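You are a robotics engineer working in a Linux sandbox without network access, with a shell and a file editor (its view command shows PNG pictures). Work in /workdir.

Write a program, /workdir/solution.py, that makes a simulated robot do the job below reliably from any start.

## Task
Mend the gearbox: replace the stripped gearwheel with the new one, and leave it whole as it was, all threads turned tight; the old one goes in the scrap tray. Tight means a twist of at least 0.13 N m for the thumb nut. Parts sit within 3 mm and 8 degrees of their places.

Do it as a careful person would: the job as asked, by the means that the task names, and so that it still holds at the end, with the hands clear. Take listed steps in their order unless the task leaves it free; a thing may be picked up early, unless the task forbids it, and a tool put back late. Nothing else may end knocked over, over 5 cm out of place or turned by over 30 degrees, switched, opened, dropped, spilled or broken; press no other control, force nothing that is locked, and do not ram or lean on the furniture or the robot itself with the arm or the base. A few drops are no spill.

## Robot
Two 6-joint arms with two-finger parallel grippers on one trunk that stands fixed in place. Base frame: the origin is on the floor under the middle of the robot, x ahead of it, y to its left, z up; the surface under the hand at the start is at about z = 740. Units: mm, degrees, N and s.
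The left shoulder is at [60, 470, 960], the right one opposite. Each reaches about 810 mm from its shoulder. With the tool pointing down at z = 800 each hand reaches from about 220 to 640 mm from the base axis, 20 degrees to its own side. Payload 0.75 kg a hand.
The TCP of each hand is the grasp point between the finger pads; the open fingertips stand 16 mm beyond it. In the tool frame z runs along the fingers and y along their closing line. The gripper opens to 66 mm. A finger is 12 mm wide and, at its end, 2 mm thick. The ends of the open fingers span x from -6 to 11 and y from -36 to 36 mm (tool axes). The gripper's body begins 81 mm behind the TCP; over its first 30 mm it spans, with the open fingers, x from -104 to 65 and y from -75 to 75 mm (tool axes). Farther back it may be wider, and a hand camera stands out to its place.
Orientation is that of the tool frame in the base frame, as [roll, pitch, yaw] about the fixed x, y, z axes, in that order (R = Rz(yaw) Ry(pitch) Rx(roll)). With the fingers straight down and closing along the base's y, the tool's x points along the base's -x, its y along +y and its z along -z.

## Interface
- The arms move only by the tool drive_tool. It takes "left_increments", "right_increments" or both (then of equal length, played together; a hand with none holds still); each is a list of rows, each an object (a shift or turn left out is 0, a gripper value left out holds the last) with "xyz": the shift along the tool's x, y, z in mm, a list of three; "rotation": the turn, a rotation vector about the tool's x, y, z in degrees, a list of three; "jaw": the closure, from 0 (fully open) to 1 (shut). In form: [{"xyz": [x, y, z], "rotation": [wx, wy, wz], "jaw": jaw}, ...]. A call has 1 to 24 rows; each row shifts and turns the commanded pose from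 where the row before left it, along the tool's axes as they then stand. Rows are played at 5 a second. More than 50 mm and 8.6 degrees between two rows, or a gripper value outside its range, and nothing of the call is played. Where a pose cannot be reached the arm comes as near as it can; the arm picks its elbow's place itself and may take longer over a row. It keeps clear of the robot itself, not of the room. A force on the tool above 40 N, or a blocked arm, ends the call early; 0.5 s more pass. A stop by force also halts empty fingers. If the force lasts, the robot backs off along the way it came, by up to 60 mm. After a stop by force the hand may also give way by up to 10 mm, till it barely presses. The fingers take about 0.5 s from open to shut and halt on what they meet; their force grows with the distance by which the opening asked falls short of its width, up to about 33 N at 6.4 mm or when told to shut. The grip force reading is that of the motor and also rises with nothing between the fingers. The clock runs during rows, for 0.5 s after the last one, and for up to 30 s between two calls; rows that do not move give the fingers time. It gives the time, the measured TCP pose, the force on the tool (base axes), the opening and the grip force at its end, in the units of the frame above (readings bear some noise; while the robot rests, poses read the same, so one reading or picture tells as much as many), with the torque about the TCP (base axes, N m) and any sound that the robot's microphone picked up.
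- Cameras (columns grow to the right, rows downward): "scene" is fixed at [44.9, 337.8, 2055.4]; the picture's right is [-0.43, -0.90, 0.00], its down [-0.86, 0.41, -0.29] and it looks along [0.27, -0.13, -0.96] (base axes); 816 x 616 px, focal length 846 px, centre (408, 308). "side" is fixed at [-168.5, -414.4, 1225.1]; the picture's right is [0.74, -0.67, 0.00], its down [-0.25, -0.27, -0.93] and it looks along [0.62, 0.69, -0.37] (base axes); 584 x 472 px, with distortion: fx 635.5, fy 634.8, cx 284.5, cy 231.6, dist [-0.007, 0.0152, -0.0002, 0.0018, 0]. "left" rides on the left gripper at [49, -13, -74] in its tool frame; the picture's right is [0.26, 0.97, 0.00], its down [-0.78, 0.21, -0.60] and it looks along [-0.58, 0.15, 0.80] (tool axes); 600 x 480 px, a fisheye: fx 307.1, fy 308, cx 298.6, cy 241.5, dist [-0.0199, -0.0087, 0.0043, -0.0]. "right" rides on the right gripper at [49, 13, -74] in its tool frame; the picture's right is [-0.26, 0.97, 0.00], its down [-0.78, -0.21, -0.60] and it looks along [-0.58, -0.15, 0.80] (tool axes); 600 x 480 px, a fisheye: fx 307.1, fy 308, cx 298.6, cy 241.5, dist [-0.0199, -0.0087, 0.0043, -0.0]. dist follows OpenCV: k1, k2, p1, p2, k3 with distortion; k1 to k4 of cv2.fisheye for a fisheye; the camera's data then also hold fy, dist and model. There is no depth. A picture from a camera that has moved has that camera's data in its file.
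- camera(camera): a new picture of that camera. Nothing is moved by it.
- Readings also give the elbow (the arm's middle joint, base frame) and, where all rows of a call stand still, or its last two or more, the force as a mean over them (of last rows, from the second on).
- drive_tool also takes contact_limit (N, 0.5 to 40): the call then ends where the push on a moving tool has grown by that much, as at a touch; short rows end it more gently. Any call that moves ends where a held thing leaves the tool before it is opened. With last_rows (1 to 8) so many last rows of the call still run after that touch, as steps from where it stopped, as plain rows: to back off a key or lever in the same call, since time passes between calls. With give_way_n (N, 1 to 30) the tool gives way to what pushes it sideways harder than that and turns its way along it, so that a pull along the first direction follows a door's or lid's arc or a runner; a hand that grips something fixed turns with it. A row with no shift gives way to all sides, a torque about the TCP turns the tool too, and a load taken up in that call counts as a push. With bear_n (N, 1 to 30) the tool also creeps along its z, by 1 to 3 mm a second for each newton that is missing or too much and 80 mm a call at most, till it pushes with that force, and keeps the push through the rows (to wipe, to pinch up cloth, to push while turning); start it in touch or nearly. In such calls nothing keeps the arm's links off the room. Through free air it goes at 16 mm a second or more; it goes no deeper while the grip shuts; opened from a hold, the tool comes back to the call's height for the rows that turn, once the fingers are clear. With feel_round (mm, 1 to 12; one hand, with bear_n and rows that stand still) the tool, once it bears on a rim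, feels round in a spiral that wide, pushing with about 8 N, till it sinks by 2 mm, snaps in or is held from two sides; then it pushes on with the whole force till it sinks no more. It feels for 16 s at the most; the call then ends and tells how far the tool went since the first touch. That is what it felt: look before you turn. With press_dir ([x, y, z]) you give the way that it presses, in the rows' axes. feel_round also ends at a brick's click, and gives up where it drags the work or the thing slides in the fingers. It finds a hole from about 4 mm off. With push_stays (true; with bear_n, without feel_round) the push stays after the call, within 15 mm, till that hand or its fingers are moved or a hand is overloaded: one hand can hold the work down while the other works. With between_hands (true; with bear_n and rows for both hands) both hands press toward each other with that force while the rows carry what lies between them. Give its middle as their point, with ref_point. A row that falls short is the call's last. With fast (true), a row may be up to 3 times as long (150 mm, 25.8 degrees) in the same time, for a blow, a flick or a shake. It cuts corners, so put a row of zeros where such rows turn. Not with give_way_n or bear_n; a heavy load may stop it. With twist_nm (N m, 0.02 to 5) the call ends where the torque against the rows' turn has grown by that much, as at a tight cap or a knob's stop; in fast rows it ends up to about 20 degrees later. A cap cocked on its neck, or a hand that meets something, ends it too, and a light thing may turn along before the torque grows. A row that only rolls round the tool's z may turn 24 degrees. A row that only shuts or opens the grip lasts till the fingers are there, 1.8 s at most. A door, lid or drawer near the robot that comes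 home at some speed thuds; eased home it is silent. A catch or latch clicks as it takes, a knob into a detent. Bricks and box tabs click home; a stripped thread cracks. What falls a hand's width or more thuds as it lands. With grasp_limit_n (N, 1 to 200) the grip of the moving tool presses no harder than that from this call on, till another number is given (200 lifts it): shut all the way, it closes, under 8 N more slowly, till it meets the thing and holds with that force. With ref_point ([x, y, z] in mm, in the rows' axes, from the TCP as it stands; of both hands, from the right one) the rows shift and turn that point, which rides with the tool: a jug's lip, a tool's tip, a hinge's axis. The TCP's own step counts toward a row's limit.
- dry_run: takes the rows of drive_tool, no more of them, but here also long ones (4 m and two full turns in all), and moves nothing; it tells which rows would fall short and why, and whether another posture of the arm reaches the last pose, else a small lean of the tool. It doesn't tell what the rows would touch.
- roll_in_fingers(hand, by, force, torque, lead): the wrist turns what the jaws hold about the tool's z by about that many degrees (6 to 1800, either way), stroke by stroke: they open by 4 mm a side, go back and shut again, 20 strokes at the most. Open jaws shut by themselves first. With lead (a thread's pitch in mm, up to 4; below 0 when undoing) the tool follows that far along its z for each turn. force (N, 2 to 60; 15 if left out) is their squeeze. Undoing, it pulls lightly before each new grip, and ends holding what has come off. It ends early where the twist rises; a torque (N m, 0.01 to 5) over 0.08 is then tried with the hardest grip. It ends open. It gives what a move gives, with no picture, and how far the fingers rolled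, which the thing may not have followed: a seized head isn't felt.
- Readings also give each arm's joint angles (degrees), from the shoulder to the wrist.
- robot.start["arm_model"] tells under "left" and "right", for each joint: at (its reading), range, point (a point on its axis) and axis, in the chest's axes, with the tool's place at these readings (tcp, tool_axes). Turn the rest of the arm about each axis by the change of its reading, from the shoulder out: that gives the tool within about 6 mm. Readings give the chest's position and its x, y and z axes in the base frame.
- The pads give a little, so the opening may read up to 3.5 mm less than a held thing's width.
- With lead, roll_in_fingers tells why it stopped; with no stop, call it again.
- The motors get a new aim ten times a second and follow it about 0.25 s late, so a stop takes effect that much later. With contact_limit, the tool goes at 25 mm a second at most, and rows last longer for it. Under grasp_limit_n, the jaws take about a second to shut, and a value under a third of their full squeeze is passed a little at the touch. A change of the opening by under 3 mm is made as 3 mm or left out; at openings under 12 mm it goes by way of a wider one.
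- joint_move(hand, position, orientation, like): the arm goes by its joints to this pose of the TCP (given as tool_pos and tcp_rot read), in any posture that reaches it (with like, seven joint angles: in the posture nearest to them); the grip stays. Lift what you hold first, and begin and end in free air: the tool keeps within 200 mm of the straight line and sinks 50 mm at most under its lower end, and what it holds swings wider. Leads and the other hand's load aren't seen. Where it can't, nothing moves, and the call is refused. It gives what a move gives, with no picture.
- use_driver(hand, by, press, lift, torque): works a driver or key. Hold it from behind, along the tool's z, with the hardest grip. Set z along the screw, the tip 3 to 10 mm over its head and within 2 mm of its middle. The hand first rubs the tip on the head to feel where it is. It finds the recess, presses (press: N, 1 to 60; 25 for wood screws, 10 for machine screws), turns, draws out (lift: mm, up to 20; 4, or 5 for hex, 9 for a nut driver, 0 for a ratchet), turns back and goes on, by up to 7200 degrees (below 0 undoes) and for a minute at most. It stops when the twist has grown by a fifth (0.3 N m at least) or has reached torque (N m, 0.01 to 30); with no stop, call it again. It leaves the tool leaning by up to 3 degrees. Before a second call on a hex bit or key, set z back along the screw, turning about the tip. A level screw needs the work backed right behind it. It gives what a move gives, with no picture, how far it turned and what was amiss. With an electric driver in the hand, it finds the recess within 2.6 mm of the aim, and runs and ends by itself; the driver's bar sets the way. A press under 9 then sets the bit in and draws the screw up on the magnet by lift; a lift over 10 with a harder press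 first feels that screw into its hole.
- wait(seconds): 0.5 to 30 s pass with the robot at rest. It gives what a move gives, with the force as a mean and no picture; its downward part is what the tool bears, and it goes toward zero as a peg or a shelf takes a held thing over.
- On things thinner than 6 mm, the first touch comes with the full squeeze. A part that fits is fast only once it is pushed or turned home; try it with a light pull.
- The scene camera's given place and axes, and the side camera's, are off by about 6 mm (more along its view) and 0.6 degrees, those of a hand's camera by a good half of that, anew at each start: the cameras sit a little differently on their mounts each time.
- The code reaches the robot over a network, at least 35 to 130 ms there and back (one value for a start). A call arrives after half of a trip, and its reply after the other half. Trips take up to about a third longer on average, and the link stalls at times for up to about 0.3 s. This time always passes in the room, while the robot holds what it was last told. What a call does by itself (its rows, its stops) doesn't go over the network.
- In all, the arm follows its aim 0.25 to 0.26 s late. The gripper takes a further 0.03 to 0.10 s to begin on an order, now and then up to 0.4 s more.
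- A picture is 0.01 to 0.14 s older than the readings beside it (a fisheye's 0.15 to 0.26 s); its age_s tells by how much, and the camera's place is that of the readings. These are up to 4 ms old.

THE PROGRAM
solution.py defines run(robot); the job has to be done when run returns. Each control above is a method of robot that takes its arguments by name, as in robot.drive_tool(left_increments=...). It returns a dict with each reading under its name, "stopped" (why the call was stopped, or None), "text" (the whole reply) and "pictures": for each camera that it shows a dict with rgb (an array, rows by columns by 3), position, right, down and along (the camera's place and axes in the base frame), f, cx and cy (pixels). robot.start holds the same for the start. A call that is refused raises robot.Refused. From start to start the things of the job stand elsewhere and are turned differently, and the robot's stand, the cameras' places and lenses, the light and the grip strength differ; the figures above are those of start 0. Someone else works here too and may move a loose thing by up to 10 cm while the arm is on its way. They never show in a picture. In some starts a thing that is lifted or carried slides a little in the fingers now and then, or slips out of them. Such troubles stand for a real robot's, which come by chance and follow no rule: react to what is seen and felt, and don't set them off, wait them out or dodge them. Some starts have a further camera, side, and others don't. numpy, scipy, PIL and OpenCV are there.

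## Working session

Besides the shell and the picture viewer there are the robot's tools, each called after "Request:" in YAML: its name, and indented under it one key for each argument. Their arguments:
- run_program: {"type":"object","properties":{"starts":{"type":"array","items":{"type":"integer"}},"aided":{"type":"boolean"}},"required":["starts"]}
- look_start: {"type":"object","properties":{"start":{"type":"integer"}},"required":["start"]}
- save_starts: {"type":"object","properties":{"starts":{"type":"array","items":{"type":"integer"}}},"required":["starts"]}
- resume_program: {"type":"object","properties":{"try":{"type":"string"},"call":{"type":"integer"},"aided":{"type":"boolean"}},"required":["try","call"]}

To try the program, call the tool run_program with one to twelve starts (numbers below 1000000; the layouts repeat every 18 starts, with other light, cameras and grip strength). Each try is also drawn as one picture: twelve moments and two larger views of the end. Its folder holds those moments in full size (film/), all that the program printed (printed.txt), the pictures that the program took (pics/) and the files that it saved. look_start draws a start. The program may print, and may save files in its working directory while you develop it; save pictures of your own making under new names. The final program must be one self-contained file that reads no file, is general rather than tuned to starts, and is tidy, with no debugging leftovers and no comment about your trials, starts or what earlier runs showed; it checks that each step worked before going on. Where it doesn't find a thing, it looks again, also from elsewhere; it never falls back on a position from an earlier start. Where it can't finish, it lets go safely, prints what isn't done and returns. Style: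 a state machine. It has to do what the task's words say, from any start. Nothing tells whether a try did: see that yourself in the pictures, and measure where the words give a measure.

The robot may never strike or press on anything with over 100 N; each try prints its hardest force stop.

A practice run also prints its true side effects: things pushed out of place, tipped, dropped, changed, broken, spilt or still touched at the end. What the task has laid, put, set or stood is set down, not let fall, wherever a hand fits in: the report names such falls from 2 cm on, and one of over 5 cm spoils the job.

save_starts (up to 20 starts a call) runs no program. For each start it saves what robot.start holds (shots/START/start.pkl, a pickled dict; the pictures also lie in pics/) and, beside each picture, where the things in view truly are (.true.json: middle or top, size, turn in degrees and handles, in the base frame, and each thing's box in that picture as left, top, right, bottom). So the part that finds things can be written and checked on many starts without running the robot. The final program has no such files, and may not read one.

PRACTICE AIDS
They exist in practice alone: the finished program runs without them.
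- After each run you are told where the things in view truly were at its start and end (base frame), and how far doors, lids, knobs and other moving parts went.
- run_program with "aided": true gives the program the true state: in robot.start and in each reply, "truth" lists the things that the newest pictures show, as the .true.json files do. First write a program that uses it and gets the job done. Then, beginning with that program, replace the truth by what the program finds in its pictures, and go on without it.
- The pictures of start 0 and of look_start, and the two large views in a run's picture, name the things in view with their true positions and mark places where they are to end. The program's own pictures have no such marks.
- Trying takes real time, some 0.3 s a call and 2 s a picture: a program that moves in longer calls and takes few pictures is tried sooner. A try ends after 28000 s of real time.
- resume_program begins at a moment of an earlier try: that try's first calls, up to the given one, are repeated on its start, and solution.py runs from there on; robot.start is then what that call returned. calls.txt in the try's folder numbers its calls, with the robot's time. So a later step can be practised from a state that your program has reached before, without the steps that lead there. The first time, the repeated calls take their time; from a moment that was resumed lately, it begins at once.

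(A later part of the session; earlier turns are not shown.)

```bash
cd /workdir/dev; cat p7_job.py | head -340
```

```text
from p6_hand import *
from collections import Counter
from contextlib import suppress
from enum import Enum, auto
# ------------------------------------------------------------------ the cell: what is where, and handling it

TRAVEL_HEIGHT = BOARD_TOP + 150
SIDE_LIMIT = 505.0  # the hands go no farther to the side than about their own shoulders
FRONT_LIMIT = 560.0
BODY_LIMIT = 252.0  # at the height of the table, the robot keeps its grippers ahead of this x
TURNING_LINE = 400.0  # at this y a hand has room to lean both ways
EASY_REACH, LEANING_REACH = 548.0, 635.0
# How far a thing may lie from where it is expected: x, y, z in mm and the turns about them in degrees.
FIRST_SIGHT = (10, 10, 8, 4, 4, 5)
SEEN_BEFORE = (3, 3, 2, 1, 1, 2)
LYING = (5, 5, 4, 1.2, 1.2, 5)
SLANTING = (5, 5, 5, 6, 6, 5)
IN_FINGERS = (3, 0.7, 3, 2, 2.5, 2)
GOOD_FIT = 0.55
HARDEST_GRIP = 200
OUT_OF_REACH = 600  # the cost of a grasp that is not even tried
TRAY_SOLIDS = [Solid(0, 0, 0, 22, (50, 50))]
TRAY_FLOOR = 4.0


@dataclass(eq=False)
class Part:
    """A part of the gearbox. It is mounted, in a hand, or lies loose at `pose`."""
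    name: str
    shape: list
    underside: list
    boss: object
    look: Look
    width: float
    pinch_height: float
    squeeze: float
    x: float = 0.0
    seat: float = 0.0
    guide_top: float = 0.0
    mounted: bool = True
    rise: float = 0.0
    turns_left: float = 0.0
    pose: object = None
    in_hand: object = None
    parking: object = None
    put_away: bool = False
    fallen: bool = False

    @property
    def solids(self):
        return self.shape + self.underside if self.fallen else self.shape

    @property
    def thread(self):
        return THREAD_LENGTH if self.look is NUT_LOOK else 0.0

    def slipped_on(self):
        """Notes that it has been slid onto its pins, as far as it goes without turning."""
        self.mounted, self.rise, self.turns_left = True, self.thread, self.thread / THREAD_PITCH

    @property
    def round(self):
        return np.isscalar(self.look.half)

    @property
    def in_place(self):
        return self.mounted and self.rise < self.thread + 3

    @property
    def capsized(self):
        """Whether it is held so aslant that the hand needs room to lean, if it is to right it."""
        return self.in_hand is not None and lean_of(self.in_hand) > 35

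    @property
    def radius(self):
        return float(np.max(self.look.half))

    def grip_point(self, place):
        """Where the pads are to take it: a little below the middle of its rim, whichever way up it lies."""
        middle = (self.shape[0].z0 + self.shape[0].z1) / 2
        return apply(place, (0, 0, middle)) - (0, 0, middle - self.pinch_height)


def nut(name, x):
    return Part(name, nut_solids(), NUT_UNDERSIDE, NUT_COLLAR, NUT_LOOK, 25.5, 7.0, 15, x, NUT_SEAT, STUD_TOP)


def gear(name, look, mounted):
    shape = gear_solids()
    return Part(name, shape, GEAR_UNDERSIDE, shape[1], look, 48.5, 4.5, 25, PIN_X, GEAR_SEAT, PIN_TOP, mounted)


class Cell:
    """The robot's knowledge of the workplace, and its ways of looking at things and moving them."""

    def __init__(self, robot):
        self.robot = robot
        self.left, self.right = Arm(robot, "left"), Arm(robot, "right")
        self.nuts = [nut("left thumb nut", -STUD_X), nut("right thumb nut", STUD_X)]
        self.bar = Part("bearing bar", bar_solids(), [], None, BAR_LOOK, 21.3, 4.5, 30, 0.0, BAR_SEAT, STUD_TOP)
        self.old_gear = gear("stripped gearwheel", OLD_GEAR_LOOK, True)
        self.new_gear = gear("new gearwheel", NEW_GEAR_LOOK, False)
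        self.parts = self.nuts + [self.bar, self.old_gear, self.new_gear]
        self.table = FreeSpace((400, self.left.shoulder[1] - 30))
        self.board = self.box = self.tray = None

    # ---- what stands where

    def gearbox(self, without=None):
        on = [part for part in self.parts if part.mounted and part is not without]
        return gearbox_solids(self.old_gear in on or self.new_gear in on, self.bar in on,
                              {part.x: part.rise for part in self.nuts if part in on})

    def seat_of(self, part):
        return self.box @ shift(part.x, 0, part.seat)

    def place_of(self, part):
        return raised(self.seat_of(part), part.rise) if part.mounted else part.pose

    def loose(self):
        return [part for part in self.parts if not part.mounted and part.in_hand is None and part.pose is not None]

    def awkwardness(self, arm, pose, opening, part, tray=True):
        """A cost for a pose at which the hand takes or leaves a part: stretch, lean, twist and crowding."""
        points = apply(pose, hand_points(opening))
        tall = [(self.gearbox(without=part), self.box)] + [(TRAY_SOLIDS, self.tray)] * tray
        low = [(other.solids[:1], other.pose) for other in self.loose() if other is not part]
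        across = self.board[:3, 1] * np.sign(self.board[0, 1])
        beyond_board = ((points - self.board[:3, 3]) @ across).max() - BOARD_LOOK.half[1]
        bearing, reach = arm.bearing(pose[:3, 3]), arm.reach(pose[:3, 3])
        twisted = abs(wrap(yaw_of(pose) - bearing))
        outward, sideways, _ = np.degrees(np.arcsin(np.clip(rot_z(-bearing) @ pose[:3, 2], -1, 1)))
        strain = 1.5 * max(0.0, arm.span(pose) - EASY_SPAN) + 30 * max(0.0, outward - np.clip((reach - 260) / 6, 5, 31)) \
            + 0.6 * lean_of(pose) + 0.03 * twisted + 400 * (twisted + 1.2 * abs(sideways) > 165)
        crowding = (30 if lean_of(pose) > 32 else 3) * max(0.0, 10 - clearance(points, tall)) \
            + 3 * max(0.0, 10 - clearance(points, low)) + 0.3 * max(0.0, beyond_board - 25)
        trespass = max(0.0, np.abs(points[:, 1]).max() - max(SIDE_LIMIT + 110, abs(pose[1, 3]) + 12)) \
            + 5 * max(0.0, BODY_LIMIT - apply(pose, (0, 0, -80))[0])
        return strain + crowding + 20 * trespass

    def yaws_for(self, arm, part, place):
        if not part.round:
            return heading(place[:3, 0]) + np.array([0, 180])
        if 20 < tilt_of(place) < 160:
            return heading(place[:3, 2]) + np.array([0, 180])
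        return arm.bearing(place[:3, 3]) + np.arange(-150, 151, 15)

    def choose_grasp(self, arm, part, place):
        """The cost, yaw and lean of the best grasp of a part at a place."""
        point, stances = part.grip_point(place), IN_TRAY if part is self.old_gear else ON_TABLE
        in_the_open = self.floor_at(point) == TABLE_TOP and arm.reach(point) < 520
        choices = []
        for lean in LEANS + STEEP_LEANS * bool(in_the_open):
            if choices and min(choices)[0] < 0.6 * abs(lean):
                break
            for yaw in self.yaws_for(arm, part, place):
                pose = grasp_pose(point, yaw, lean)
                slope = np.degrees(abs(pose[:3, 1] @ place[:3, 2]))
                cost = self.awkwardness(arm, pose, part.width + 16, part) + 4 * max(0.0, slope - 2) \
                    + min(ways_down(inv(pose) @ place, stances))[0]
                if not part.round and not part.mounted:
                    cost += self.awkwardness(arm, self.seat_of(part) @ inv(place) @ pose, part.width + 10, part)
                choices.append((cost, yaw, lean))
        return min(choices)

    def choose_parking(self, part):
        """A free place on the table for a part. The small parts leave room for the bar."""
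        grid, room = self.table.grid, self.table.radii() - part.radius
        taken = [(other, other.pose[:3, 3]) for other in self.loose()]
        if self.bar not in self.loose() and self.bar.parking is not None and not part.capsized:
            taken.append((self.bar, self.bar.parking))
        for other, point in taken:
            if other is not part:
                room = np.minimum(room, np.linalg.norm((grid - point)[..., :2], axis=2) - other.radius - part.radius)
        distance = np.linalg.norm((grid - self.box[:3, 3])[..., :2], axis=2)
        reach = np.linalg.norm((grid - self.left.shoulder)[..., :2], axis=2)
        merit = np.minimum(room, 32) - 0.03 * np.abs(distance - 260) - 0.1 * np.abs(reach - np.clip(reach, 280, 480))
        if part.capsized:
            merit += 0.2 * np.minimum(room, 80) - 0.3 * np.abs(grid[..., 1] - TURNING_LINE) - 0.1 * np.abs(reach - 370)
        allowed = (grid[..., 0] > BODY_LIMIT + 15) & (grid[..., 1] < SIDE_LIMIT)
        best = np.unravel_index(np.where(allowed, merit, -np.inf).argmax(), merit.shape)
        note("parking", part.name, grid[best], room[best])
        part.parking = grid[best]
        return room[best]

    def survey_table(self, arm):
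        self.travel(arm, frame(pointing_down(0), (350, arm.shoulder[1] - 20, 1040)))
        picture = arm.picture()
        self.table.update(picture, self.load_of(arm))
        snap("parking", picture, arm, bare=self.table.bare.copy(), grid=self.table.grid)

    # ---- moving

    def travel(self, arm, goal, opening=None):
        """Goes to a pose by way of a height at which the hand and its load clear everything."""
        def overhead(pose):
            x, y, z = pose[:3, 3]
            return frame(pose[:3, :3], (x, np.clip(y, -SIDE_LIMIT, SIDE_LIMIT), max(z, TRAVEL_HEIGHT)))

        if norm(gap(arm.pose, goal)[:2]) > 40 or norm(gap(arm.pose, goal)[3:]) > 30:
            if norm(gap(arm.pose, overhead(arm.pose))) > 12:
                arm.move(overhead(arm.pose))
            if norm(gap(goal, overhead(goal))) > 12:
                arm.move(overhead(goal), opening=opening)
        arm.move(goal, opening=opening)

    def rest(self, arm):
        home = frame(pointing_down(0), (290, arm.shoulder[1], 990))
        if norm(gap(arm.pose, home)[:3]) > 30:
            self.travel(arm, home)

    def make_way(self, arm):
        self.rest(self.right if arm is self.left else self.left)

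    # ---- looking

    def scene_pictures(self):
        for camera in ("scene", "side"):
            if camera in self.robot.start["pictures"]:
                yield Picture(self.robot.camera(camera=camera)["pictures"][camera])

    def pictures_around(self, arm, point, distance):
        """Pictures of a place from above it and then from all around."""
        for x, y in ((0, 0), (0, 100), (0, -100), (-90, 0), (80, 0)):
            aim = np.clip(np.asarray(point) + (x, y, 0), (0, -SIDE_LIMIT, 0), (FRONT_LIMIT, SIDE_LIMIT, np.inf))
            self.travel(arm, view_pose(arm, aim, distance), opening=None if arm.load else FULL_OPENING)
            yield arm.picture()

    def load_of(self, arm):
        return [(arm.load.solids, arm.pose @ arm.load.in_hand)] if arm.load else []

    def accept_gearbox(self, arm, seen):
        """The gearbox stands level on the board, so what it seems to lack of that is the arm's own error."""
        before = arm.pose
        arm.correct(levelled(seen, BOARD_TOP) @ inv(seen) @ before)
        old = self.box  # dev
        self.box = levelled(arm.pose @ inv(before) @ seen, BOARD_TOP)
        note("      fix", gap(before, arm.pose)[2:5], "box", gap(old, self.box)[[0, 1, 5]], "tool", apply(inv(self.box), arm.pose[:3, 3]))

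    def fix(self, arm):
        """Takes a close look at the gearbox, and returns the picture."""
        picture, solids, others = arm.picture(), self.gearbox(), self.load_of(arm)
        seen, score = locate(picture, solids, self.box, SEEN_BEFORE, others, 10)
        if score < GOOD_FIT + 0.15:
            note("   weak", score)
            wider = locate(picture, solids, self.box, FIRST_SIGHT, others, 50, (-4, 0, 4), (-4, 0, 4))
            if wider[1] > score + 0.05:
                seen, score = wider
        snap("fix", picture, arm, G=self.box, M=seen, S=solids, others=others)
        note("   score", score)
        if score < GOOD_FIT:
            raise Trouble("the gearbox is not where it was")
        self.accept_gearbox(arm, seen)
        picture.pose = arm.pose @ arm.mount
        return picture

    def learn_roll(self, arm):
        """Measures the offset of the wrist's roll: with it wrong, the gearbox seems to shift as the hand passes over."""
        centre, views = apply(self.box, (0, 0, 60)), []
        for side in (-60, 60):
            self.travel(arm, view_pose(arm, centre + rot_z(arm.bearing(centre)) @ (0, side, 0), 130))
            self.fix(arm)
            views.append((arm.joints, inv(arm.pose) @ self.box))
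        tools = [arm.forward(joints + arm.offsets)[0] for joints, _ in views]
        boxes = [levelled(tool @ seen) for tool, (_, seen) in zip(tools, views)]
        way = gap(*tools)[:2]
        seen_way = gap(*[box @ inv(seen) for box, (_, seen) in zip(boxes, views)])[:2] - gap(*boxes)[:2]
        error = wrap(heading(seen_way) - heading(way))
        note("   roll", error, norm(seen_way) - norm(way), gap(*boxes))
        if abs(error) > 14 or abs(norm(seen_way) - norm(way)) > 5 or abs(gap(*boxes)[5]) > 1.5:
            raise Trouble("the gearbox has moved between two looks")
        arm.offsets[5] += error * arm.clockwise
        arm.roll_known, self.box = True, levelled(arm.pose @ views[1][1], BOARD_TOP)

    def gearbox_guesses(self, picture):
        """Ever more poses at which to search: the last one, those of the blue bar, then all around."""
        yield [self.box]
        if self.bar.mounted:
            for _, pose in find_shapes(picture, GEARBOX_LOOK, self.box[:3, 3], 150, BOARD_TOP, 0.6)[:2]:
                yield [turned_like(pose, self.box)]
        yield [shift(x, y) @ self.box @ frame(rot_z(yaw))
               for x in range(-100, 101, 50) for y in range(-100, 101, 50) for yaw in range(-40, 41, 8)]

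    def find_gearbox(self, arm, doubtful=None):
        """Finds the gearbox from above, and returns the picture. A `doubtful` part may or may not be on its pins."""
        self.make_way(arm)
        solids = self.gearbox()
        for picture in self.pictures_around(arm, apply(self.box, (doubtful.x if doubtful else 0, 0, 60)), 130):
            others = self.load_of(arm)
            if doubtful:
                others.append((doubtful.solids, raised(self.seat_of(doubtful), doubtful.thread)))
            for guesses in self.gearbox_guesses(picture):
                if len(guesses) > 1:
                    slid = sorted((slide(picture, solids, guess, 45, others) for guess in guesses), key=lambda s: -s[0])
                    guesses = [levelled(pose, BOARD_TOP) for _, pose in slid[:5]]
                seen, score = best_fit(locate(picture, solids, guess, FIRST_SIGHT, others, 50, (-4, 0, 4), (-8, 0, 8))
                                       for guess in guesses)
                snap("findbox", picture, arm, G=self.box, M=seen, S=solids, others=others)
                note("   find box", score)
                if score > GOOD_FIT + 0.1:
                    self.accept_gearbox(arm, seen)
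                    if not arm.roll_known:
                        self.learn_roll(arm)
                        return self.find_gearbox(arm, doubtful)
                    picture.pose = arm.pose @ arm.mount
                    return picture
        raise Trouble("the gearbox cannot be found")

    def floor_at(self, point):
        on_board = (np.abs(apply(inv(self.board), point)[:2]) < BOARD_LOOK.half).all()
        return BOARD_TOP if on_board else TABLE_TOP

    def is_twin(self, picture, part, pose):
        """Whether what a picture shows at this pose is the part's twin, whose place is known."""
        eye = picture.pose[:3, 3]
        sight = unit(part.grip_point(pose) - eye)
        return any(norm(np.cross(other.grip_point(self.place_of(other)) - eye, sight)) < 16 for other in self.parts
                   if other is not part and other.width == part.width and other.in_hand is None)

    def may_lie(self, picture, part, pose):
        """Whether a part could rest at this pose: within reach, on the gearbox or on the floor beside it."""
        middle = apply(pose, (0, 0, 7))
        on_gearbox = (np.abs(apply(inv(self.box), middle)[:2]) < (75, 33)).all()
        height = middle[2] - self.floor_at(middle) - PLATE_TOP * on_gearbox
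        return -8 < height < part.radius + 12 + 45 * on_gearbox and not self.is_twin(picture, part, pose) \
            and min(self.left.reach(middle), self.right.reach(middle)) < LEANING_REACH + 50 and middle[0] < FRONT_LIMIT + 50

    def spot(self, picture, part, centre, radius):
        """The pose of a loose part that a hand's picture shows within `radius` of a point, or None."""
        seen = (self.spot_fallen if part.fallen else self.spot_upright)(picture, part, centre, radius)
        return None if seen is None else turned_like(seen, part.pose)

    def spot_upright(self, picture, part, centre, radius):
        found = [pose for _, pose in find_shapes(picture, part.look, centre, radius, self.floor_at(centre), 0.6)[:6]]
        for pose in sorted(found, key=lambda pose: norm(pose[:3, 3] - centre)):
            seen, score = locate(picture, part.solids, pose, (5, 5, 8, 1.2, 1.2, 5), (), 8, (0,), (-9, 0, 9))
            if score < GOOD_FIT + 0.2:
                slants = [seen @ frame(turn(rot_z(way) @ (12, 0, 0)), (0, 0, dz))
                          for way in range(0, 360, 60) for dz in (0, 5)]
                slanted = best_fit(refine(picture, part.solids, start, start, SLANTING) for start in slants)
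```

```bash
cd /workdir/dev; sed -n 340,660p p7_job.py
```

```text
                slanted = best_fit(refine(picture, part.solids, start, start, SLANTING) for start in slants)
                note("   slanted", score, slanted[1], tilt_of(slanted[0]))
                if slanted[1] > score + 0.1:
                    seen, score = slanted
            snap("spot", picture, None, G=pose, M=seen, S=part.solids)
            note("   spot", part.name, score, gap(part.pose, seen))
            if score > GOOD_FIT and not self.is_twin(picture, part, seen):
                return seen
        return None

    def spot_fallen(self, picture, part, centre, radius):
        places, floors = [], self.floor_at(centre) + np.array((0, PLATE_TOP, BAR_SEAT))
        for pose in fallen_places(picture, part.look, centre, radius, floors):
            u = picture.project(pose[:3, 3])
            if self.may_lie(picture, part, pose) and all(norm(u - picture.project(other[:3, 3])) > 15 for other in places):
                places.append(pose)
        fits = [(pose, merit) for place in places[:4] for pose, merit in any_way_up(picture, part.solids, part.boss, place)
                if norm((pose[:3, 3] - centre)[:2]) < radius + 20 and self.may_lie(picture, part, pose)
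                and stands_out(picture, part.look, part.shape[0], pose) > 0.7]
        note("   fallen", part.name, [(round(s, 2), M[:3, 3].round(), round(tilt_of(M))) for M, s in sorted(fits, key=lambda f: -f[1])[:3]])
        seen, merit = best_fit(fits + [(part.pose, 0.0)])
        snap("fallen", picture, None, G=frame(p=centre), M=seen, S=part.solids, name=part.name, T=TRUTH(), radius=radius, box=self.box, board=self.board)
        return seen if merit > GOOD_FIT + (0.25 if 45 < tilt_of(seen) < 135 else 0.1) else None

    def notice_neighbours(self, picture, part):
        for other in self.loose():
            if other is not part and other is not self.old_gear and norm(gap(part.pose, other.pose)[:2]) < 250:
                seen = self.spot(picture, other, other.pose[:3, 3], 120)
                other.pose = other.pose if seen is None else seen

    def find_part(self, arm, part):
        """Finds a loose part near its last place or, failing that, anywhere within reach and any way up."""
        self.make_way(arm)
        last = part.pose[:3, 3]
        elsewhere = [np.array((400, share * arm.shoulder[1], TABLE_TOP)) for share in (1.1, 0.6, 0.1)]
        for centre in [last] + sorted(elsewhere, key=lambda point: norm(point - last)):
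            for picture in self.pictures_around(arm, centre, 165):
                seen = self.spot(picture, part, centre, 220)
                if seen is not None:
                    part.pose = seen
                    return self.notice_neighbours(picture, part)
            part.fallen = True
        raise Trouble(f"the {part.name} cannot be found")

    def study(self, arm, part):
        """Looks at a fallen part from close by, from one side after another, till two looks agree on how it lies."""
        def view(yaw, lean):
            return raised(grasp_pose(point + 20 * pointing_down(yaw)[:, 0], yaw, lean), 60)

        point, tried = part.grip_point(part.pose), []
        for _ in range(4):
            tried.append(yaw_of(arm.pose))
            _, yaw, lean = min((self.awkwardness(arm, view(yaw, lean), FULL_OPENING, part)
                                + 40 * sum(abs(wrap(yaw - other)) < 45 for other in tried), yaw, lean)
                               for yaw in arm.bearing(point) + np.arange(-120, 121, 30) for lean in LEANS[::2])
            self.travel(arm, view(yaw, lean), FULL_OPENING)
            before, seen = part.pose, self.spot(arm.picture(), part, point, 40)
            if seen is not None:
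                part.pose = seen
                if tilt_of(inv(before) @ seen) < 15:
                    part.fallen = tilt_of(seen) > 10
                    part.pose = levelled(seen) if part.round and not part.fallen else seen
                    return
        raise Trouble(f"it is not clear how the {part.name} lies")

    def look_closer(self, arm, part):
        if part.mounted:
            self.fix(arm)
            return
        picture = arm.picture()
        seen, score = locate(picture, part.solids, part.pose, SLANTING if part.fallen else LYING, (),
                             45 if part.fallen else 20, (0,), (-3, 0, 3))
        snap("closer", picture, arm, G=part.pose, M=seen, S=part.solids)
        note("   closer", score, gap(part.pose, seen))
        if score < GOOD_FIT - 0.1:
            raise Trouble(f"the {part.name} is not where it was")
        part.pose = seen

    def check_hold(self, arm, picture=None):
        """Sees how the load sits in the fingers. Tells whether it is held square and deep enough to be fitted."""
        part = arm.load
        if arm.opening < part.width - 5:
            raise Trouble(f"the {part.name} has slipped out")
        picture, guess = picture or arm.picture(), arm.pose @ part.in_hand
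        seen, score = locate(picture, part.solids, guess, IN_FINGERS, (), 14, (0,), (-4, 0, 4))
        snap("held", picture, arm, G=guess, M=seen, S=part.solids)
        note("   held", score, "chg", gap(part.in_hand, inv(arm.pose) @ seen), "at", (inv(arm.pose) @ seen)[:3, 3], arm.opening)
        if score < GOOD_FIT - 0.1:
            return False
        part.in_hand = inv(arm.pose) @ seen
        off = apply(part.in_hand, (0, 0, part.pinch_height)) - PINCH
        return lean_of(part.in_hand) < 12 and abs(off[0]) < 7 and -3 < off[2] < 6

    def height_on_gearbox(self, picture, part, spread=3.0):
        """How far above its seat a part is seen, and how well it is seen."""
        body = [(self.gearbox(without=part), self.box)]
        seat = self.seat_of(part)
        seen, score = best_fit(refine(picture, part.solids, raised(seat, part.rise + dz), raised(seat, part.rise),
                                      (0.3, 0.3, spread, 0.5, 0.5, 0.3), body, (4, 3, 2, 2))
                               for dz in spread * np.arange(-1, 1.1, 0.5))
        note("   height", part.name, seen[2, 3] - seat[2, 3], score)
        return seen[2, 3] - seat[2, 3], score

    # ---- taking and leaving

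    def close_on(self, arm, part, yaw, lean, squeeze):
        """Comes down on a part in steps, each with a fresh look, and shuts the fingers on it."""
        def grasp():
            place = self.place_of(part)
            along = yaw if part.round else yaw + wrap(heading(place[:3, 0]) - yaw, 180)
            return grasp_pose(part.grip_point(place), along, lean)

        for height in (55, 18):
            self.travel(arm, raised(grasp(), height), opening=min(FULL_OPENING, part.width + 18))
            self.look_closer(arm, part)
        arm.move(grasp(), step=8)
        arm.settle(grasp(), loose=1.5)
        note("   grasp", part.name, yaw, lean, gap(grasp(), arm.pose))
        arm.shut(squeeze)
        if abs(arm.opening - part.width) > 4:
            raise Trouble(f"the fingers have missed the {part.name}")

    def lift(self, arm, part):
        """Draws a gripped part straight up, off its pins if it is on any, and sees that it alone has come along."""
        start, from_pins = arm.pose, part.mounted
        height = 12 + from_pins * (part.guide_top - part.seat - part.rise)
        part.pose = self.place_of(part)
        arm.load, part.in_hand, part.mounted, part.put_away = part, inv(start) @ part.pose, False, False
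        arm.move(raised(start, height), step=4, learn=False)
        picture = arm.picture()
        if from_pins:
            body, score = best_fit(locate(picture, self.gearbox(), guess, SEEN_BEFORE, self.load_of(arm), 10)
                                   for guess in (self.box, arm.pose @ inv(start) @ self.box))
            risen = gap(self.box @ shift(part.x), body @ shift(part.x))[2]
            note("   LIFTED", part.name, gap(start, arm.pose)[2], score, risen)
            if gap(start, arm.pose)[2] - risen * (score > GOOD_FIT) < 0.35 * height:
                arm.move(start, step=4, learn=False)
                part.mounted = True
                self.let_go(arm, part)
                raise Trouble(f"the {part.name} sticks to the gearbox")
        self.check_hold(arm, picture)
        arm.move(raised(start, height + 15))

    def pick_up(self, arm, part):
        if arm.load is part:
            return
        if part.mounted:
            self.find_gearbox(arm)
        else:
            self.find_part(arm, part)
            if part.fallen:
                self.study(arm, part)
        self.take(arm, part)

    def take(self, arm, part):
        cost, yaw, lean = self.choose_grasp(arm, part, self.place_of(part))
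        note("   grasp cost", cost)
        if cost > OUT_OF_REACH:
            raise Trouble(f"the hand cannot get at the {part.name}")
        self.close_on(arm, part, yaw, lean, part.squeeze)
        self.lift(arm, part)

    def let_go(self, arm, part, spare=12):
        start = arm.pose
        arm.load = part.in_hand = None
        arm.relax()
        arm.open(part.width + spare)
        arm.move(raised(start, 35), step=12)

    def set_down(self, arm, part, point, stances):
        """Lowers the load till it stands at a point, in the best stance that the hand can give it, and lets go."""
        def pose_for(yaw, tilt):
            tool = carried_level(part.in_hand, point, yaw)
            R = turn(-tilt * tool[:3, 1]) @ (tool @ part.in_hand)[:3, :3]
            return standing(part.shape + part.underside, R, point) @ inv(part.in_hand)

        on_table = stances is ON_TABLE
        spare = 12 if on_table else 8
        # A part is stood on its edge from the side, since only from there can the hand lean far enough both ways.
        choices = [(cost, arm.bearing(point) + twisted, tilt) for cost, tilt in ways_down(part.in_hand, stances)
                   for twisted in range(-90, 91, 15) if abs(tilt) != 90 or abs(twisted) > 70]
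        _, yaw, tilt = min((cost + self.awkwardness(arm, pose_for(yaw, tilt), part.width + spare, part, on_table), yaw, tilt)
                           for cost, yaw, tilt in choices)
        self.travel(arm, raised(pose_for(yaw, tilt), 35))
        self.check_hold(arm)
        goal = pose_for(yaw, tilt)
        arm.move(raised(goal, 9), step=10)
        arm.settle(moved(goal, np.r_[8 * arm.drift(point), 0, 0, 0]), loose=4, tries=2)
        arm.dip(5 - gap(arm.pose, goal)[2])
        note("   set down", part.name, yaw, tilt, _, gap(goal, arm.pose))
        if gap(goal, arm.pose)[2] > 5:
            self.table.bar(point)
            raise Trouble(f"the {part.name} has not come down to the surface")
        part.pose, part.fallen = arm.pose @ part.in_hand, part.fallen or abs(tilt) > 45
        if abs(tilt) <= 45:
            part.pose = levelled(part.pose, point[2])
        self.let_go(arm, part, spare)

    def free_place(self, arm, part):
        """A place on the table for the load, after a look from beside it to see that it is still free."""
        self.choose_parking(part)
        for _ in range(3):
            planned = part.parking
            self.travel(arm, frame(pointing_down(0), (planned[0], planned[1] - 60 - part.radius, TRAVEL_HEIGHT)))
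            picture = arm.picture()
            self.table.update(picture, self.load_of(arm))
            snap("parking", picture, arm, bare=self.table.bare.copy(), grid=self.table.grid)
            if self.choose_parking(part) < 8:
                self.survey_table(arm)
                self.choose_parking(part)
            elif norm(part.parking - planned) < 40:
                break
        if self.choose_parking(part) < 2:
            raise Trouble(f"there is no free place for the {part.name}")
        return part.parking

    def park(self, arm, part):
        """Puts a part on the table, upright. One that has fallen on its back is turned over a quarter at a time."""
        for _ in range(4):
            self.pick_up(arm, part)
            point, capsized = self.free_place(arm, part), part.capsized
            self.set_down(arm, part, point, ON_TABLE)
            if not capsized:
                return
            if 45 < tilt_of(part.pose) < 135:
                self.take(arm, part)
                self.set_down(arm, part, point, ON_TABLE)
        raise Trouble(f"the {part.name} cannot be turned upright")

    def slide_gearbox(self, target):
        """Takes the gearbox by its bar and shifts it with most of its weight borne, lest the board come along."""
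        def bearing_weight(pose):
            return arm.posture(raised(pose @ hold, 8 * (arm.reach(pose[:3, 3]) / 470) ** 2))

        arm, bar = self.left, self.bar
        self.find_gearbox(arm)
        farther = max(self.box, target, key=lambda pose: arm.reach(pose[:3, 3]))
        here, self.box = self.box, farther
        _, yaw, lean = self.choose_grasp(arm, bar, self.place_of(bar))
        self.box = here
        self.close_on(arm, bar, yaw + heading(here[:3, 0]) - heading(farther[:3, 0]), lean, HARDEST_GRIP)
        hold = inv(self.box) @ arm.pose
        try:
            start = bearing_weight(self.box)
            arm.go(start, step=3, learn=False)
            note("   slid", gap(self.box @ hold, arm.pose))
            arm.go(bearing_weight(target), step=6, learn=False, start=start)
            note("   slid", gap(target @ hold, arm.pose))
            arm.move(raised(target @ hold, -1), step=3, learn=False)
        finally:
            self.box = levelled(arm.pose @ inv(hold), BOARD_TOP)
        self.let_go(arm, bar, 20)
        self.find_gearbox(arm)

    def mount(self, arm, part):
        """Finds the tips of the pins with the part in the hand, slides it down on them and lets go."""
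        tip = apply(self.box, (part.x, 0, part.guide_top))
        seat = self.seat_of(part)
        choices = []
        for yaw in self.yaws_for(arm, part, seat):
            pose = carried_level(part.in_hand, seat[:3, 3], yaw)
            reversed_ends = not part.round and (pose @ part.in_hand)[:3, 0] @ seat[:3, 0] < 0
            choices.append((self.awkwardness(arm, pose, part.width + 10, part) + 40 * reversed_ends, yaw))
        yaw = min(choices)[1]

        def holding(height, aside=(0, 0, 0)):
            point = apply(self.box, (part.x, 0, height)) + aside
            if part.round:
                return carried_level(part.in_hand, point, yaw)
            poses = [frame(self.box[:3, :3] @ rot_z(end), point) @ inv(part.in_hand) for end in (0, 180)]
            return min(poses, key=lambda pose: abs(wrap(yaw_of(pose) - yaw)))

        def above_tip():
            """The height of the part's highest hole over the tips."""
            holes = [(0, 0, 0)] if part.round else [(-STUD_X, 0, 0), (STUD_X, 0, 0)]
            P = apply(inv(self.box) @ arm.pose @ part.in_hand, holes)  # dev
            note("      holes", P.ravel())
            return apply(inv(self.box) @ arm.pose @ part.in_hand, holes)[:, 2].max() - part.guide_top

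        beside = pointing_down(yaw) @ (0, 24, 0) * (not part.round)
        self.travel(arm, holding(STUD_TOP + 30, beside))
        self.check_hold(arm, self.fix(arm))
        for attempt in range(10):
            arm.move(holding(part.guide_top + 5, beside))
            if not self.check_hold(arm, self.fix(arm)):
                raise Trouble(f"the {part.name} sits askew in the fingers")
            search = rot_z(137.5 * attempt) @ (0.35 * np.sqrt(max(0, attempt - 2)), 0, 0)
            drift = arm.drift(tip)
            arm.move(holding(part.guide_top, 4 * drift + search), step=10)
            arm.settle(holding(part.guide_top, 3.5 * drift + search), 0.7, 8, drift, 3 if part.round else 0.3)
            b = above_tip(), gap(holding(part.guide_top, 3.5 * drift + search), arm.pose)  # dev
            arm.dip(above_tip() + 5)
            self.check_hold(arm)
            note("PROBE", attempt, b, above_tip())
            if above_tip() < -2.4:
                break
            arm.move(holding(part.guide_top + 5), step=5, learn=False)
        else:
            raise Trouble(f"the {part.name} does not find its place")
        arm.move(holding(part.seat + part.thread - 2), step=3, learn=False)
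        self.check_hold(arm)
        note("   seated", above_tip() + part.guide_top - part.seat - part.thread)
        if above_tip() + part.guide_top > part.seat + part.thread + 4:
            raise Trouble(f"the {part.name} sticks above its seat")
        part.pose = arm.pose @ part.in_hand
        part.slipped_on()
        self.let_go(arm, part, 10)
        self.look_on_pins(self.fix(arm), part)
        if not part.in_place:
            raise Trouble(f"the {part.name} does not sit in its place")

    def look_on_pins(self, picture, part):
        part.slipped_on()
        height, score = self.height_on_gearbox(picture, part)
        part.mounted = score > GOOD_FIT - 0.15
        part.rise = part.rise if height < part.thread + 3 else height
```

```bash
cd /workdir/dev; cat p4_parts.py p5_find.py p6_hand.py
```

```text
from p3_arm import *
# ------------------------------------------------------------------ the parts, in mm

TABLE_TOP, BOARD_TOP = 740.0, 749.0
STUD_X, STUD_TOP = 62.0, 101.0
PIN_X, PIN_TOP = 17.0, 83.5
PLATE_TOP = 48.35
GEAR_SEAT, BAR_SEAT, NUT_SEAT = 60.0, 77.0, 87.0
THREAD_LENGTH, THREAD_PITCH = 6.0, 1.0
UNSEEN = (0, 0, 0, 0)


def disc(x, y, z, radius, weight=1.0, under=False):
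    return Solid(x, y, z, z, radius, (weight, 0, 0, 0), under=under)


def nut_solids(x=0.0, z=0.0):
    return [Solid(x, 0, z + 4.7, z + 13.3, 13.15, (0, 0, 0.5, 0.5)),
            disc(x, 0, z + 14, 12.35, 1.5), disc(x, 0, z + 14, 3.2, 2)]


def bar_solids(z=0.0):
    return [Solid(0, 0, z, z + 10, (72.6, 10.6), (1, 0.4, 0.6, 1))] \
        + [disc(x, 0, z + 10, 2.55) for x in (-PIN_X, PIN_X)] + [disc(x, 0, z + 10, 3.3) for x in (-STUD_X, STUD_X)]


def gear_solids(x=0.0, z=0.0, weight=1.0):
    return [Solid(x, 0, z, z + 10.2, 24.9, (weight, 0.7 * weight, 0, 0), tooth=3.1),
            Solid(x, 0, z + 10.2, z + 16, 7.75, (0.5, 0.5, 0.5, 0)), disc(x, 0, z + 16, 2.3, 2 * weight)]


# What shows of a part only once it has fallen over.
NUT_COLLAR = Solid(0, 0, 0, 4, 6.9, (1, 0.7, 0.7, 0))
NUT_UNDERSIDE = [NUT_COLLAR, disc(0, 0, 4, 12.35, 1.5, True), disc(0, 0, 0, 3.3, 2, True)]
GEAR_UNDERSIDE = [Solid(0, 0, 0, 10.2, 24.9, (0, 0, 0.5, 0.5), tooth=3.1), disc(0, 0, 0, 2.3, 2, True)]


def gearbox_solids(gear, bar, nuts):
    """The gearbox about the middle of its foot, x toward the gearwheel; `nuts` maps a stud to its nut's rise."""
    solids = [Solid(0, 0, 0, 8.6, (78, 36), (1, 0.2, 1, 1)), Solid(0, 0, 46.7, PLATE_TOP, (71.57, 29.55), (1, 0.5, 0.5, 0)),
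              Solid(-PIN_X, 0, 50, 58, 22.0, (0.3, 0, 0, 0), tooth=3.1), Solid(-PIN_X, 0, 58, 71, 11, UNSEEN),
              Solid(-46, 0, 50, 58, 7.1, (0.3, 0, 0, 0), tooth=3.1),
              Solid(PIN_X, 0, PLATE_TOP, GEAR_SEAT, 5.87, (1, 0.5, 0.5, 0.5))]
    solids += [disc(i * 64.6, j * 22.3, PLATE_TOP, 3.2, 0.3) for i in (1, -1) for j in (1, -1)]
    for x in (-STUD_X, STUD_X):
        solids.append(Solid(x, 0, PLATE_TOP, BAR_SEAT, 5.22, (1, 1, 1, 1)))
        if x in nuts:
            solids += nut_solids(x, NUT_SEAT + nuts[x])
        else:
            solids += [Solid(x, 0, BAR_SEAT, STUD_TOP - 0.7, 2.92, (1, 0, 0, 1)), disc(x, 0, STUD_TOP, 2.0)]
    if gear:
        solids += gear_solids(PIN_X, GEAR_SEAT, 0.3)
    if bar:
        return solids + bar_solids(BAR_SEAT)[:3]
    for x in (-PIN_X, PIN_X):
        solids += [Solid(x, 0, GEAR_SEAT, PIN_TOP - 0.7, 2.3, (0, 0, 0, 1)), disc(x, 0, PIN_TOP, 1.47, 1.5)]
    return solids
from p4_parts import *
from dataclasses import dataclass, replace
# ------------------------------------------------------------------ finding things by colour and shape

EDGE_ON = 0.25  # a disc that is foreshortened to less than this would match any straight edge
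BLUE, RED, YELLOW, WHITE = (-1, 0, 1), (1, -1, 0), (0, 1, -1), (0, 0, 1)


@dataclass
class Look:
    """How a thing stands out from above: its size and height, a hue (weights of log colours) and how much."""
    half: object
    top: float
    hue: tuple
    contrast: float
    cell: float
    symmetry: float = 0.0

    def probes(self):
        """Pairs of points just inside and outside the outline."""
        rim = Solid(0, 0, 0, 0, self.half).rim
        rim = rim[np.linspace(0, len(rim) - 1, 36).astype(int)]
        outward = rim[:, [4, 3, 5]] * (1, -1, 0) * np.resize((1.3, 3.0), 36)[:, None] * self.cell
        return np.stack([rim[:, :3] - outward, rim[:, :3] + outward], 1)


BOARD_LOOK = Look((230, 120), 0, YELLOW, 0.25, 4.0, 180)
TRAY_LOOK = Look((50, 50), 20, RED, 0.4, 3.0, 90)
GEARBOX_LOOK = Look((49, 11), 87, BLUE, 0.35, 2.0, 180)
BAR_LOOK = Look((73, 11), 10, BLUE, 0.35, 2.0, 180)
NEW_GEAR_LOOK = Look(24.5, 9, WHITE, 0.3, 2.0)
OLD_GEAR_LOOK = Look(24.5, 9, YELLOW, 0.3, 2.0)
NUT_LOOK = Look(13.0, 11, YELLOW, 0.3, 1.5)


def log_colours(picture, pixels):
    """Log colours at an array of pixels; NaN where the picture does not show them."""
    u = pixels.astype(np.float32)
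    colours = np.log(cv2.remap(picture.soft, u[..., 0], u[..., 1], cv2.INTER_LINEAR) ** 2 + 0.03)
    colours[~picture.shows(u)] = np.nan
    return colours


def level_grid(centre, cells, cell, height):
    steps = np.arange(-cells, cells + 1) * cell
    x, y = np.meshgrid(centre[0] + steps, centre[1] + steps, indexing="ij")
    return np.stack([x, y, np.full_like(x, height)], -1)


def find_shapes(picture, look, centre, radius, floor, least=0.45):
    """(score, pose) of the places within `radius` where the thing may stand, the likeliest first."""
    probes = look.probes() / look.cell
    cells, border = int(radius / look.cell), int(np.linalg.norm(probes, axis=2).max()) + 2
    hue = log_colours(picture, picture.project(level_grid(centre, cells + border, look.cell, floor + look.top))) @ look.hue
    hue = (hue / look.contrast).astype(np.float32)
    size = 2 * cells + 1
    step = np.degrees(1.5 / border)
    yaws = np.arange(0, look.symmetry, step) if look.symmetry else np.zeros(1)
    best, best_yaw = np.zeros((size, size), np.float32), np.zeros((size, size))
    for yaw in yaws:
        score = np.zeros_like(best)
        for (i, j, _), (k, m, _) in np.round(probes @ rot_z(yaw).T).astype(int) + border:
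            contrast = hue[i:i + size, j:j + size] - hue[k:k + size, m:m + size]
            score += np.clip(cv2.patchNaNs(contrast, 0.2), -0.5, 1)
        score = cv2.GaussianBlur(score / len(probes), (0, 0), 0.8)
        best_yaw[score > best] = yaw
        best = np.maximum(best, score)
    places = level_grid(centre, cells, look.cell, floor)
    peaks = (best >= cv2.dilate(best, np.ones((15, 15)))) & (best > least) \
        & (np.linalg.norm(places[..., :2] - centre[:2], axis=2) < radius)
    found = [(float(best[i, j]), frame(rot_z(best_yaw[i, j]), places[i, j])) for i, j in np.argwhere(peaks)]
    return sorted(found, key=lambda f: -f[0])


def fallen_places(picture, look, centre, radius, floors):
    """Poses at which a part may have come to rest on one of some levels, flat or on its edge."""
    looks = [look] if look.symmetry else [look, replace(look, half=(look.half, 8), top=look.half, symmetry=180)]
    found = [(score - 0.1 * (shape is not look), raised(pose, shape.top - look.top)) for shape in looks for floor in floors
             for score, pose in find_shapes(picture, shape, centre, radius, floor, 0.45)[:5]]
    return [pose for _, pose in sorted(found, key=lambda f: -f[0])]


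def stands_out(picture, look, solid, pose):
    """The share of a solid's surroundings from which it differs by the part's hue."""
    u = picture.project(apply(pose, np.vstack([solid.rim[:, :3] + (0, 0, z) for z in (solid.z0, solid.z1)])))
    hull = cv2.convexHull(u.astype(np.float32))[:, 0]
    border = np.vstack([np.linspace(a, b, int(norm(b - a)) + 1) for a, b in zip(hull, np.roll(hull, -1, 0))])
    spokes = border - border.mean(0)
    inner, outer = (log_colours(picture, border[None] + step)[0] @ look.hue
                    for step in (-0.35 * spokes, 5 * spokes / np.linalg.norm(spokes, axis=1)[:, None]))
    contrast = (np.percentile(np.nan_to_num(inner, nan=-9), 70) - outer) / look.contrast
    return float(np.mean(np.nan_to_num(np.clip(contrast, 0, 1), nan=0.4)))


def any_way_up(picture, solids, boss, place):
    """Likely (pose, merit) pairs of a part that is seen at about this place, whichever way it is tilted.

    The two sides of a round part differ only by the `boss` on one of them, so that counts extra.
    """
    def facing(pose):
        return unit(eye - pose[:3, 3]) @ pose[:3, 2]

    middle, free = np.array((0, 0, 7.0)), (10, 10, 10, 8, 8, 5)
    point, eye = apply(place, middle), picture.pose[:3, 3]
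    rough, fits = [], []
    for tilt in (0, 20, 40, 65, 90, 115, 140, 160, 180) if boss else (0, 15, 30):
        for way in np.linspace(0, 360, int(14 * np.sin(np.radians(tilt))) + 1, endpoint=False):
            R = turn(rot_z(way) @ (tilt, 0, 0)) @ place[:3, :3]
            _, start = slide(picture, solids, frame(R, point - R @ middle), 14)
            rough.append(refine(picture, solids, start, start, free, (), (5, 3.5, 2.5, 2)))
    rough.sort(key=lambda fit: -fit[1])
    for side in (1, -1):
        for start in [pose for pose, _ in rough if side * facing(pose) > EDGE_ON][:4]:
            pose, merit = refine(picture, solids, start, start, free)
            if boss and side * (boss.z0 - middle[2]) > 0:
                merit += 0.7 * (refine(picture, [boss], pose, pose, [0.1] * 6, (), (2,))[1] - 0.25)
            if side * facing(pose) > EDGE_ON:
                fits.append((pose, merit + 0.05 * (abs(wrap(tilt_of(pose), 90)) < 8)))
    return fits


class FreeSpace:
    """A map of where the table is bare, kept up from pictures."""
    CELL = 4.0

    def __init__(self, centre):
        self.grid = level_grid(centre, 44, self.CELL, TABLE_TOP)
        self.bare = np.zeros(self.grid.shape[:2], bool)
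        self.barred = np.zeros_like(self.bare)

    def update(self, picture, hiding=()):
        """Takes over what the picture shows; `hiding` lists the (solids, pose) of things in front of the table."""
        colours = log_colours(picture, picture.project(self.grid))
        unseen = np.isnan(colours[..., 0])
        for solids, pose in hiding:
            eye, points = apply(inv(pose), picture.pose[:3, 3]), apply(inv(pose), self.grid.reshape(-1, 3))
            for solid in solids:
                unseen |= solid.hides(eye, points, -6.0).reshape(unseen.shape)
        usual = np.median(colours[~unseen], axis=0)
        colours[unseen] = usual
        colours = cv2.GaussianBlur(colours, (0, 0), 1.0)
        steep = np.abs(colours - cv2.GaussianBlur(colours, (0, 0), 1.5)).max(2) > 0.06
        odd = (np.ptp(colours - usual, axis=2) > 0.25) | (np.abs((colours - usual).mean(2)) > 1.0)
        shown = cv2.dilate(unseen.astype(np.uint8), np.ones((5, 5))) == 0
        self.bare[shown] = ~(steep | odd)[shown]

    def bar(self, point):
        self.barred |= np.linalg.norm((self.grid - point)[..., :2], axis=2) < 30

    def radii(self):
        """For each point of the grid, how far around it the table is bare."""
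        free = np.pad(self.bare & ~self.barred, 1).astype(np.uint8)
        return cv2.distanceTransform(free, cv2.DIST_L2, 5)[1:-1, 1:-1] * self.CELL
from p5_find import *
# ------------------------------------------------------------------ choosing a pose for the hand

PINCH = np.array([1.0, 0.0, 12.5])  # where the pads take a thing, in tool axes
LEANS = (0, 6, 12, 18, 24, 30)
STEEP_LEANS = (-18, -30, 36, -40, 44, 50)
LEAN_RANGE = (-42, 53)  # any farther, and the gripper's body meets the table
# The tilts at which a part may be left, each with a cost. Its edge and its back are stages in turning it over.
ON_TABLE = {tilt + side: abs(tilt) + 2 * side for tilt in range(-24, 25, 6) for side in (0, 180)} | {90: 150, -90: 150}
IN_TRAY = {tilt + side: abs(tilt) for tilt in range(-60, 61, 6) for side in (0, 180)}
# Cross sections of a finger: z, then its extent in x and, outward from the gripping face, in y.
FINGER_SECTIONS = np.array([(-81, -30, 21, 8, 42), (-50, -26, 21, 7, 35), (-24, -17, 16, 4, 19), (16, -3, 8, 0, 3)])


def hand_points(opening):
    """Points on the fingers, the gripper's body, its camera and the wrist."""
    points = [(x, y, -81) for x in np.linspace(-104, 65, 14) for y in np.linspace(-75, 75, 13)]
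    points += [(x, y, -66) for x in (35, 52, 70) for y in (-35, -12, 12, 35)]
    points += [(x, y, z) for x, z in ((-104, -120), (-104, -160), (-45, -235), (45, -160), (45, -235)) for y in (-40, 0, 40)]
    for z in np.arange(16, -81, -6):
        x0, x1, y0, y1 = (np.interp(z, FINGER_SECTIONS[:, 0], column) for column in FINGER_SECTIONS.T[1:])
        points += [(x, side * (opening / 2 + y), z) for x in (x0, (x0 + x1) / 2, x1) for y in (y0, y1) for side in (1, -1)]
    return np.array(points, float)


def clearance(points, bodies):
    return min([solid.distance(apply(inv(pose), points)).min() for solids, pose in bodies for solid in solids],
               default=np.inf)


def leaning(yaw, lean):
    """The tool leant about its closing line, with the fingers pointing away from the camera's side."""
    return pointing_down(yaw) @ turn((0, -lean, 0))


def grasp_pose(point, yaw, lean):
    R = leaning(yaw, lean)
    return frame(R, np.asarray(point) + (0, 0, 0.1 * abs(lean)) - R @ PINCH)


def ways_down(in_hand, stances):
    """The cost and tilt of those stances to which a leaning hand can bring its load."""
    upright = heading(-in_hand[[2, 0], 2])
    return [(cost, tilt) for tilt, cost in stances.items() if LEAN_RANGE[0] <= wrap(upright + tilt) <= LEAN_RANGE[1]]


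def standing(solids, R, point):
    """The pose of a body that is turned by R and touches the level of a point, right above it."""
    rims = np.vstack([solid.rim[:, :3] + (0, 0, z) for solid in solids for z in (solid.z0, solid.z1)]) @ R.T
    return frame(R, point - (*rims[:, :2].mean(0), rims[:, 2].min()))


def view_pose(arm, point, distance, yaw=None):
    """A pose that points at a place from a distance, leaning no more than the reach demands."""
    for lean in range(0, 45, 5):
        outward = rot_z(arm.bearing(point))
        R = outward @ turn((0, -lean, 0)) @ outward.T @ pointing_down(arm.bearing(point) if yaw is None else yaw)
        pose = frame(R, np.asarray(point) - R[:, 2] * distance)
        if arm.span(pose) < EASY_SPAN + 10:
            break
    return pose


def carried_level(in_hand, point, yaw):
    """The tool's pose, at about this yaw, that holds its load level with the load's foot at a point."""
    tool = inv(in_hand)
    return frame(rot_z(yaw - yaw_of(tool)), point) @ tool
```

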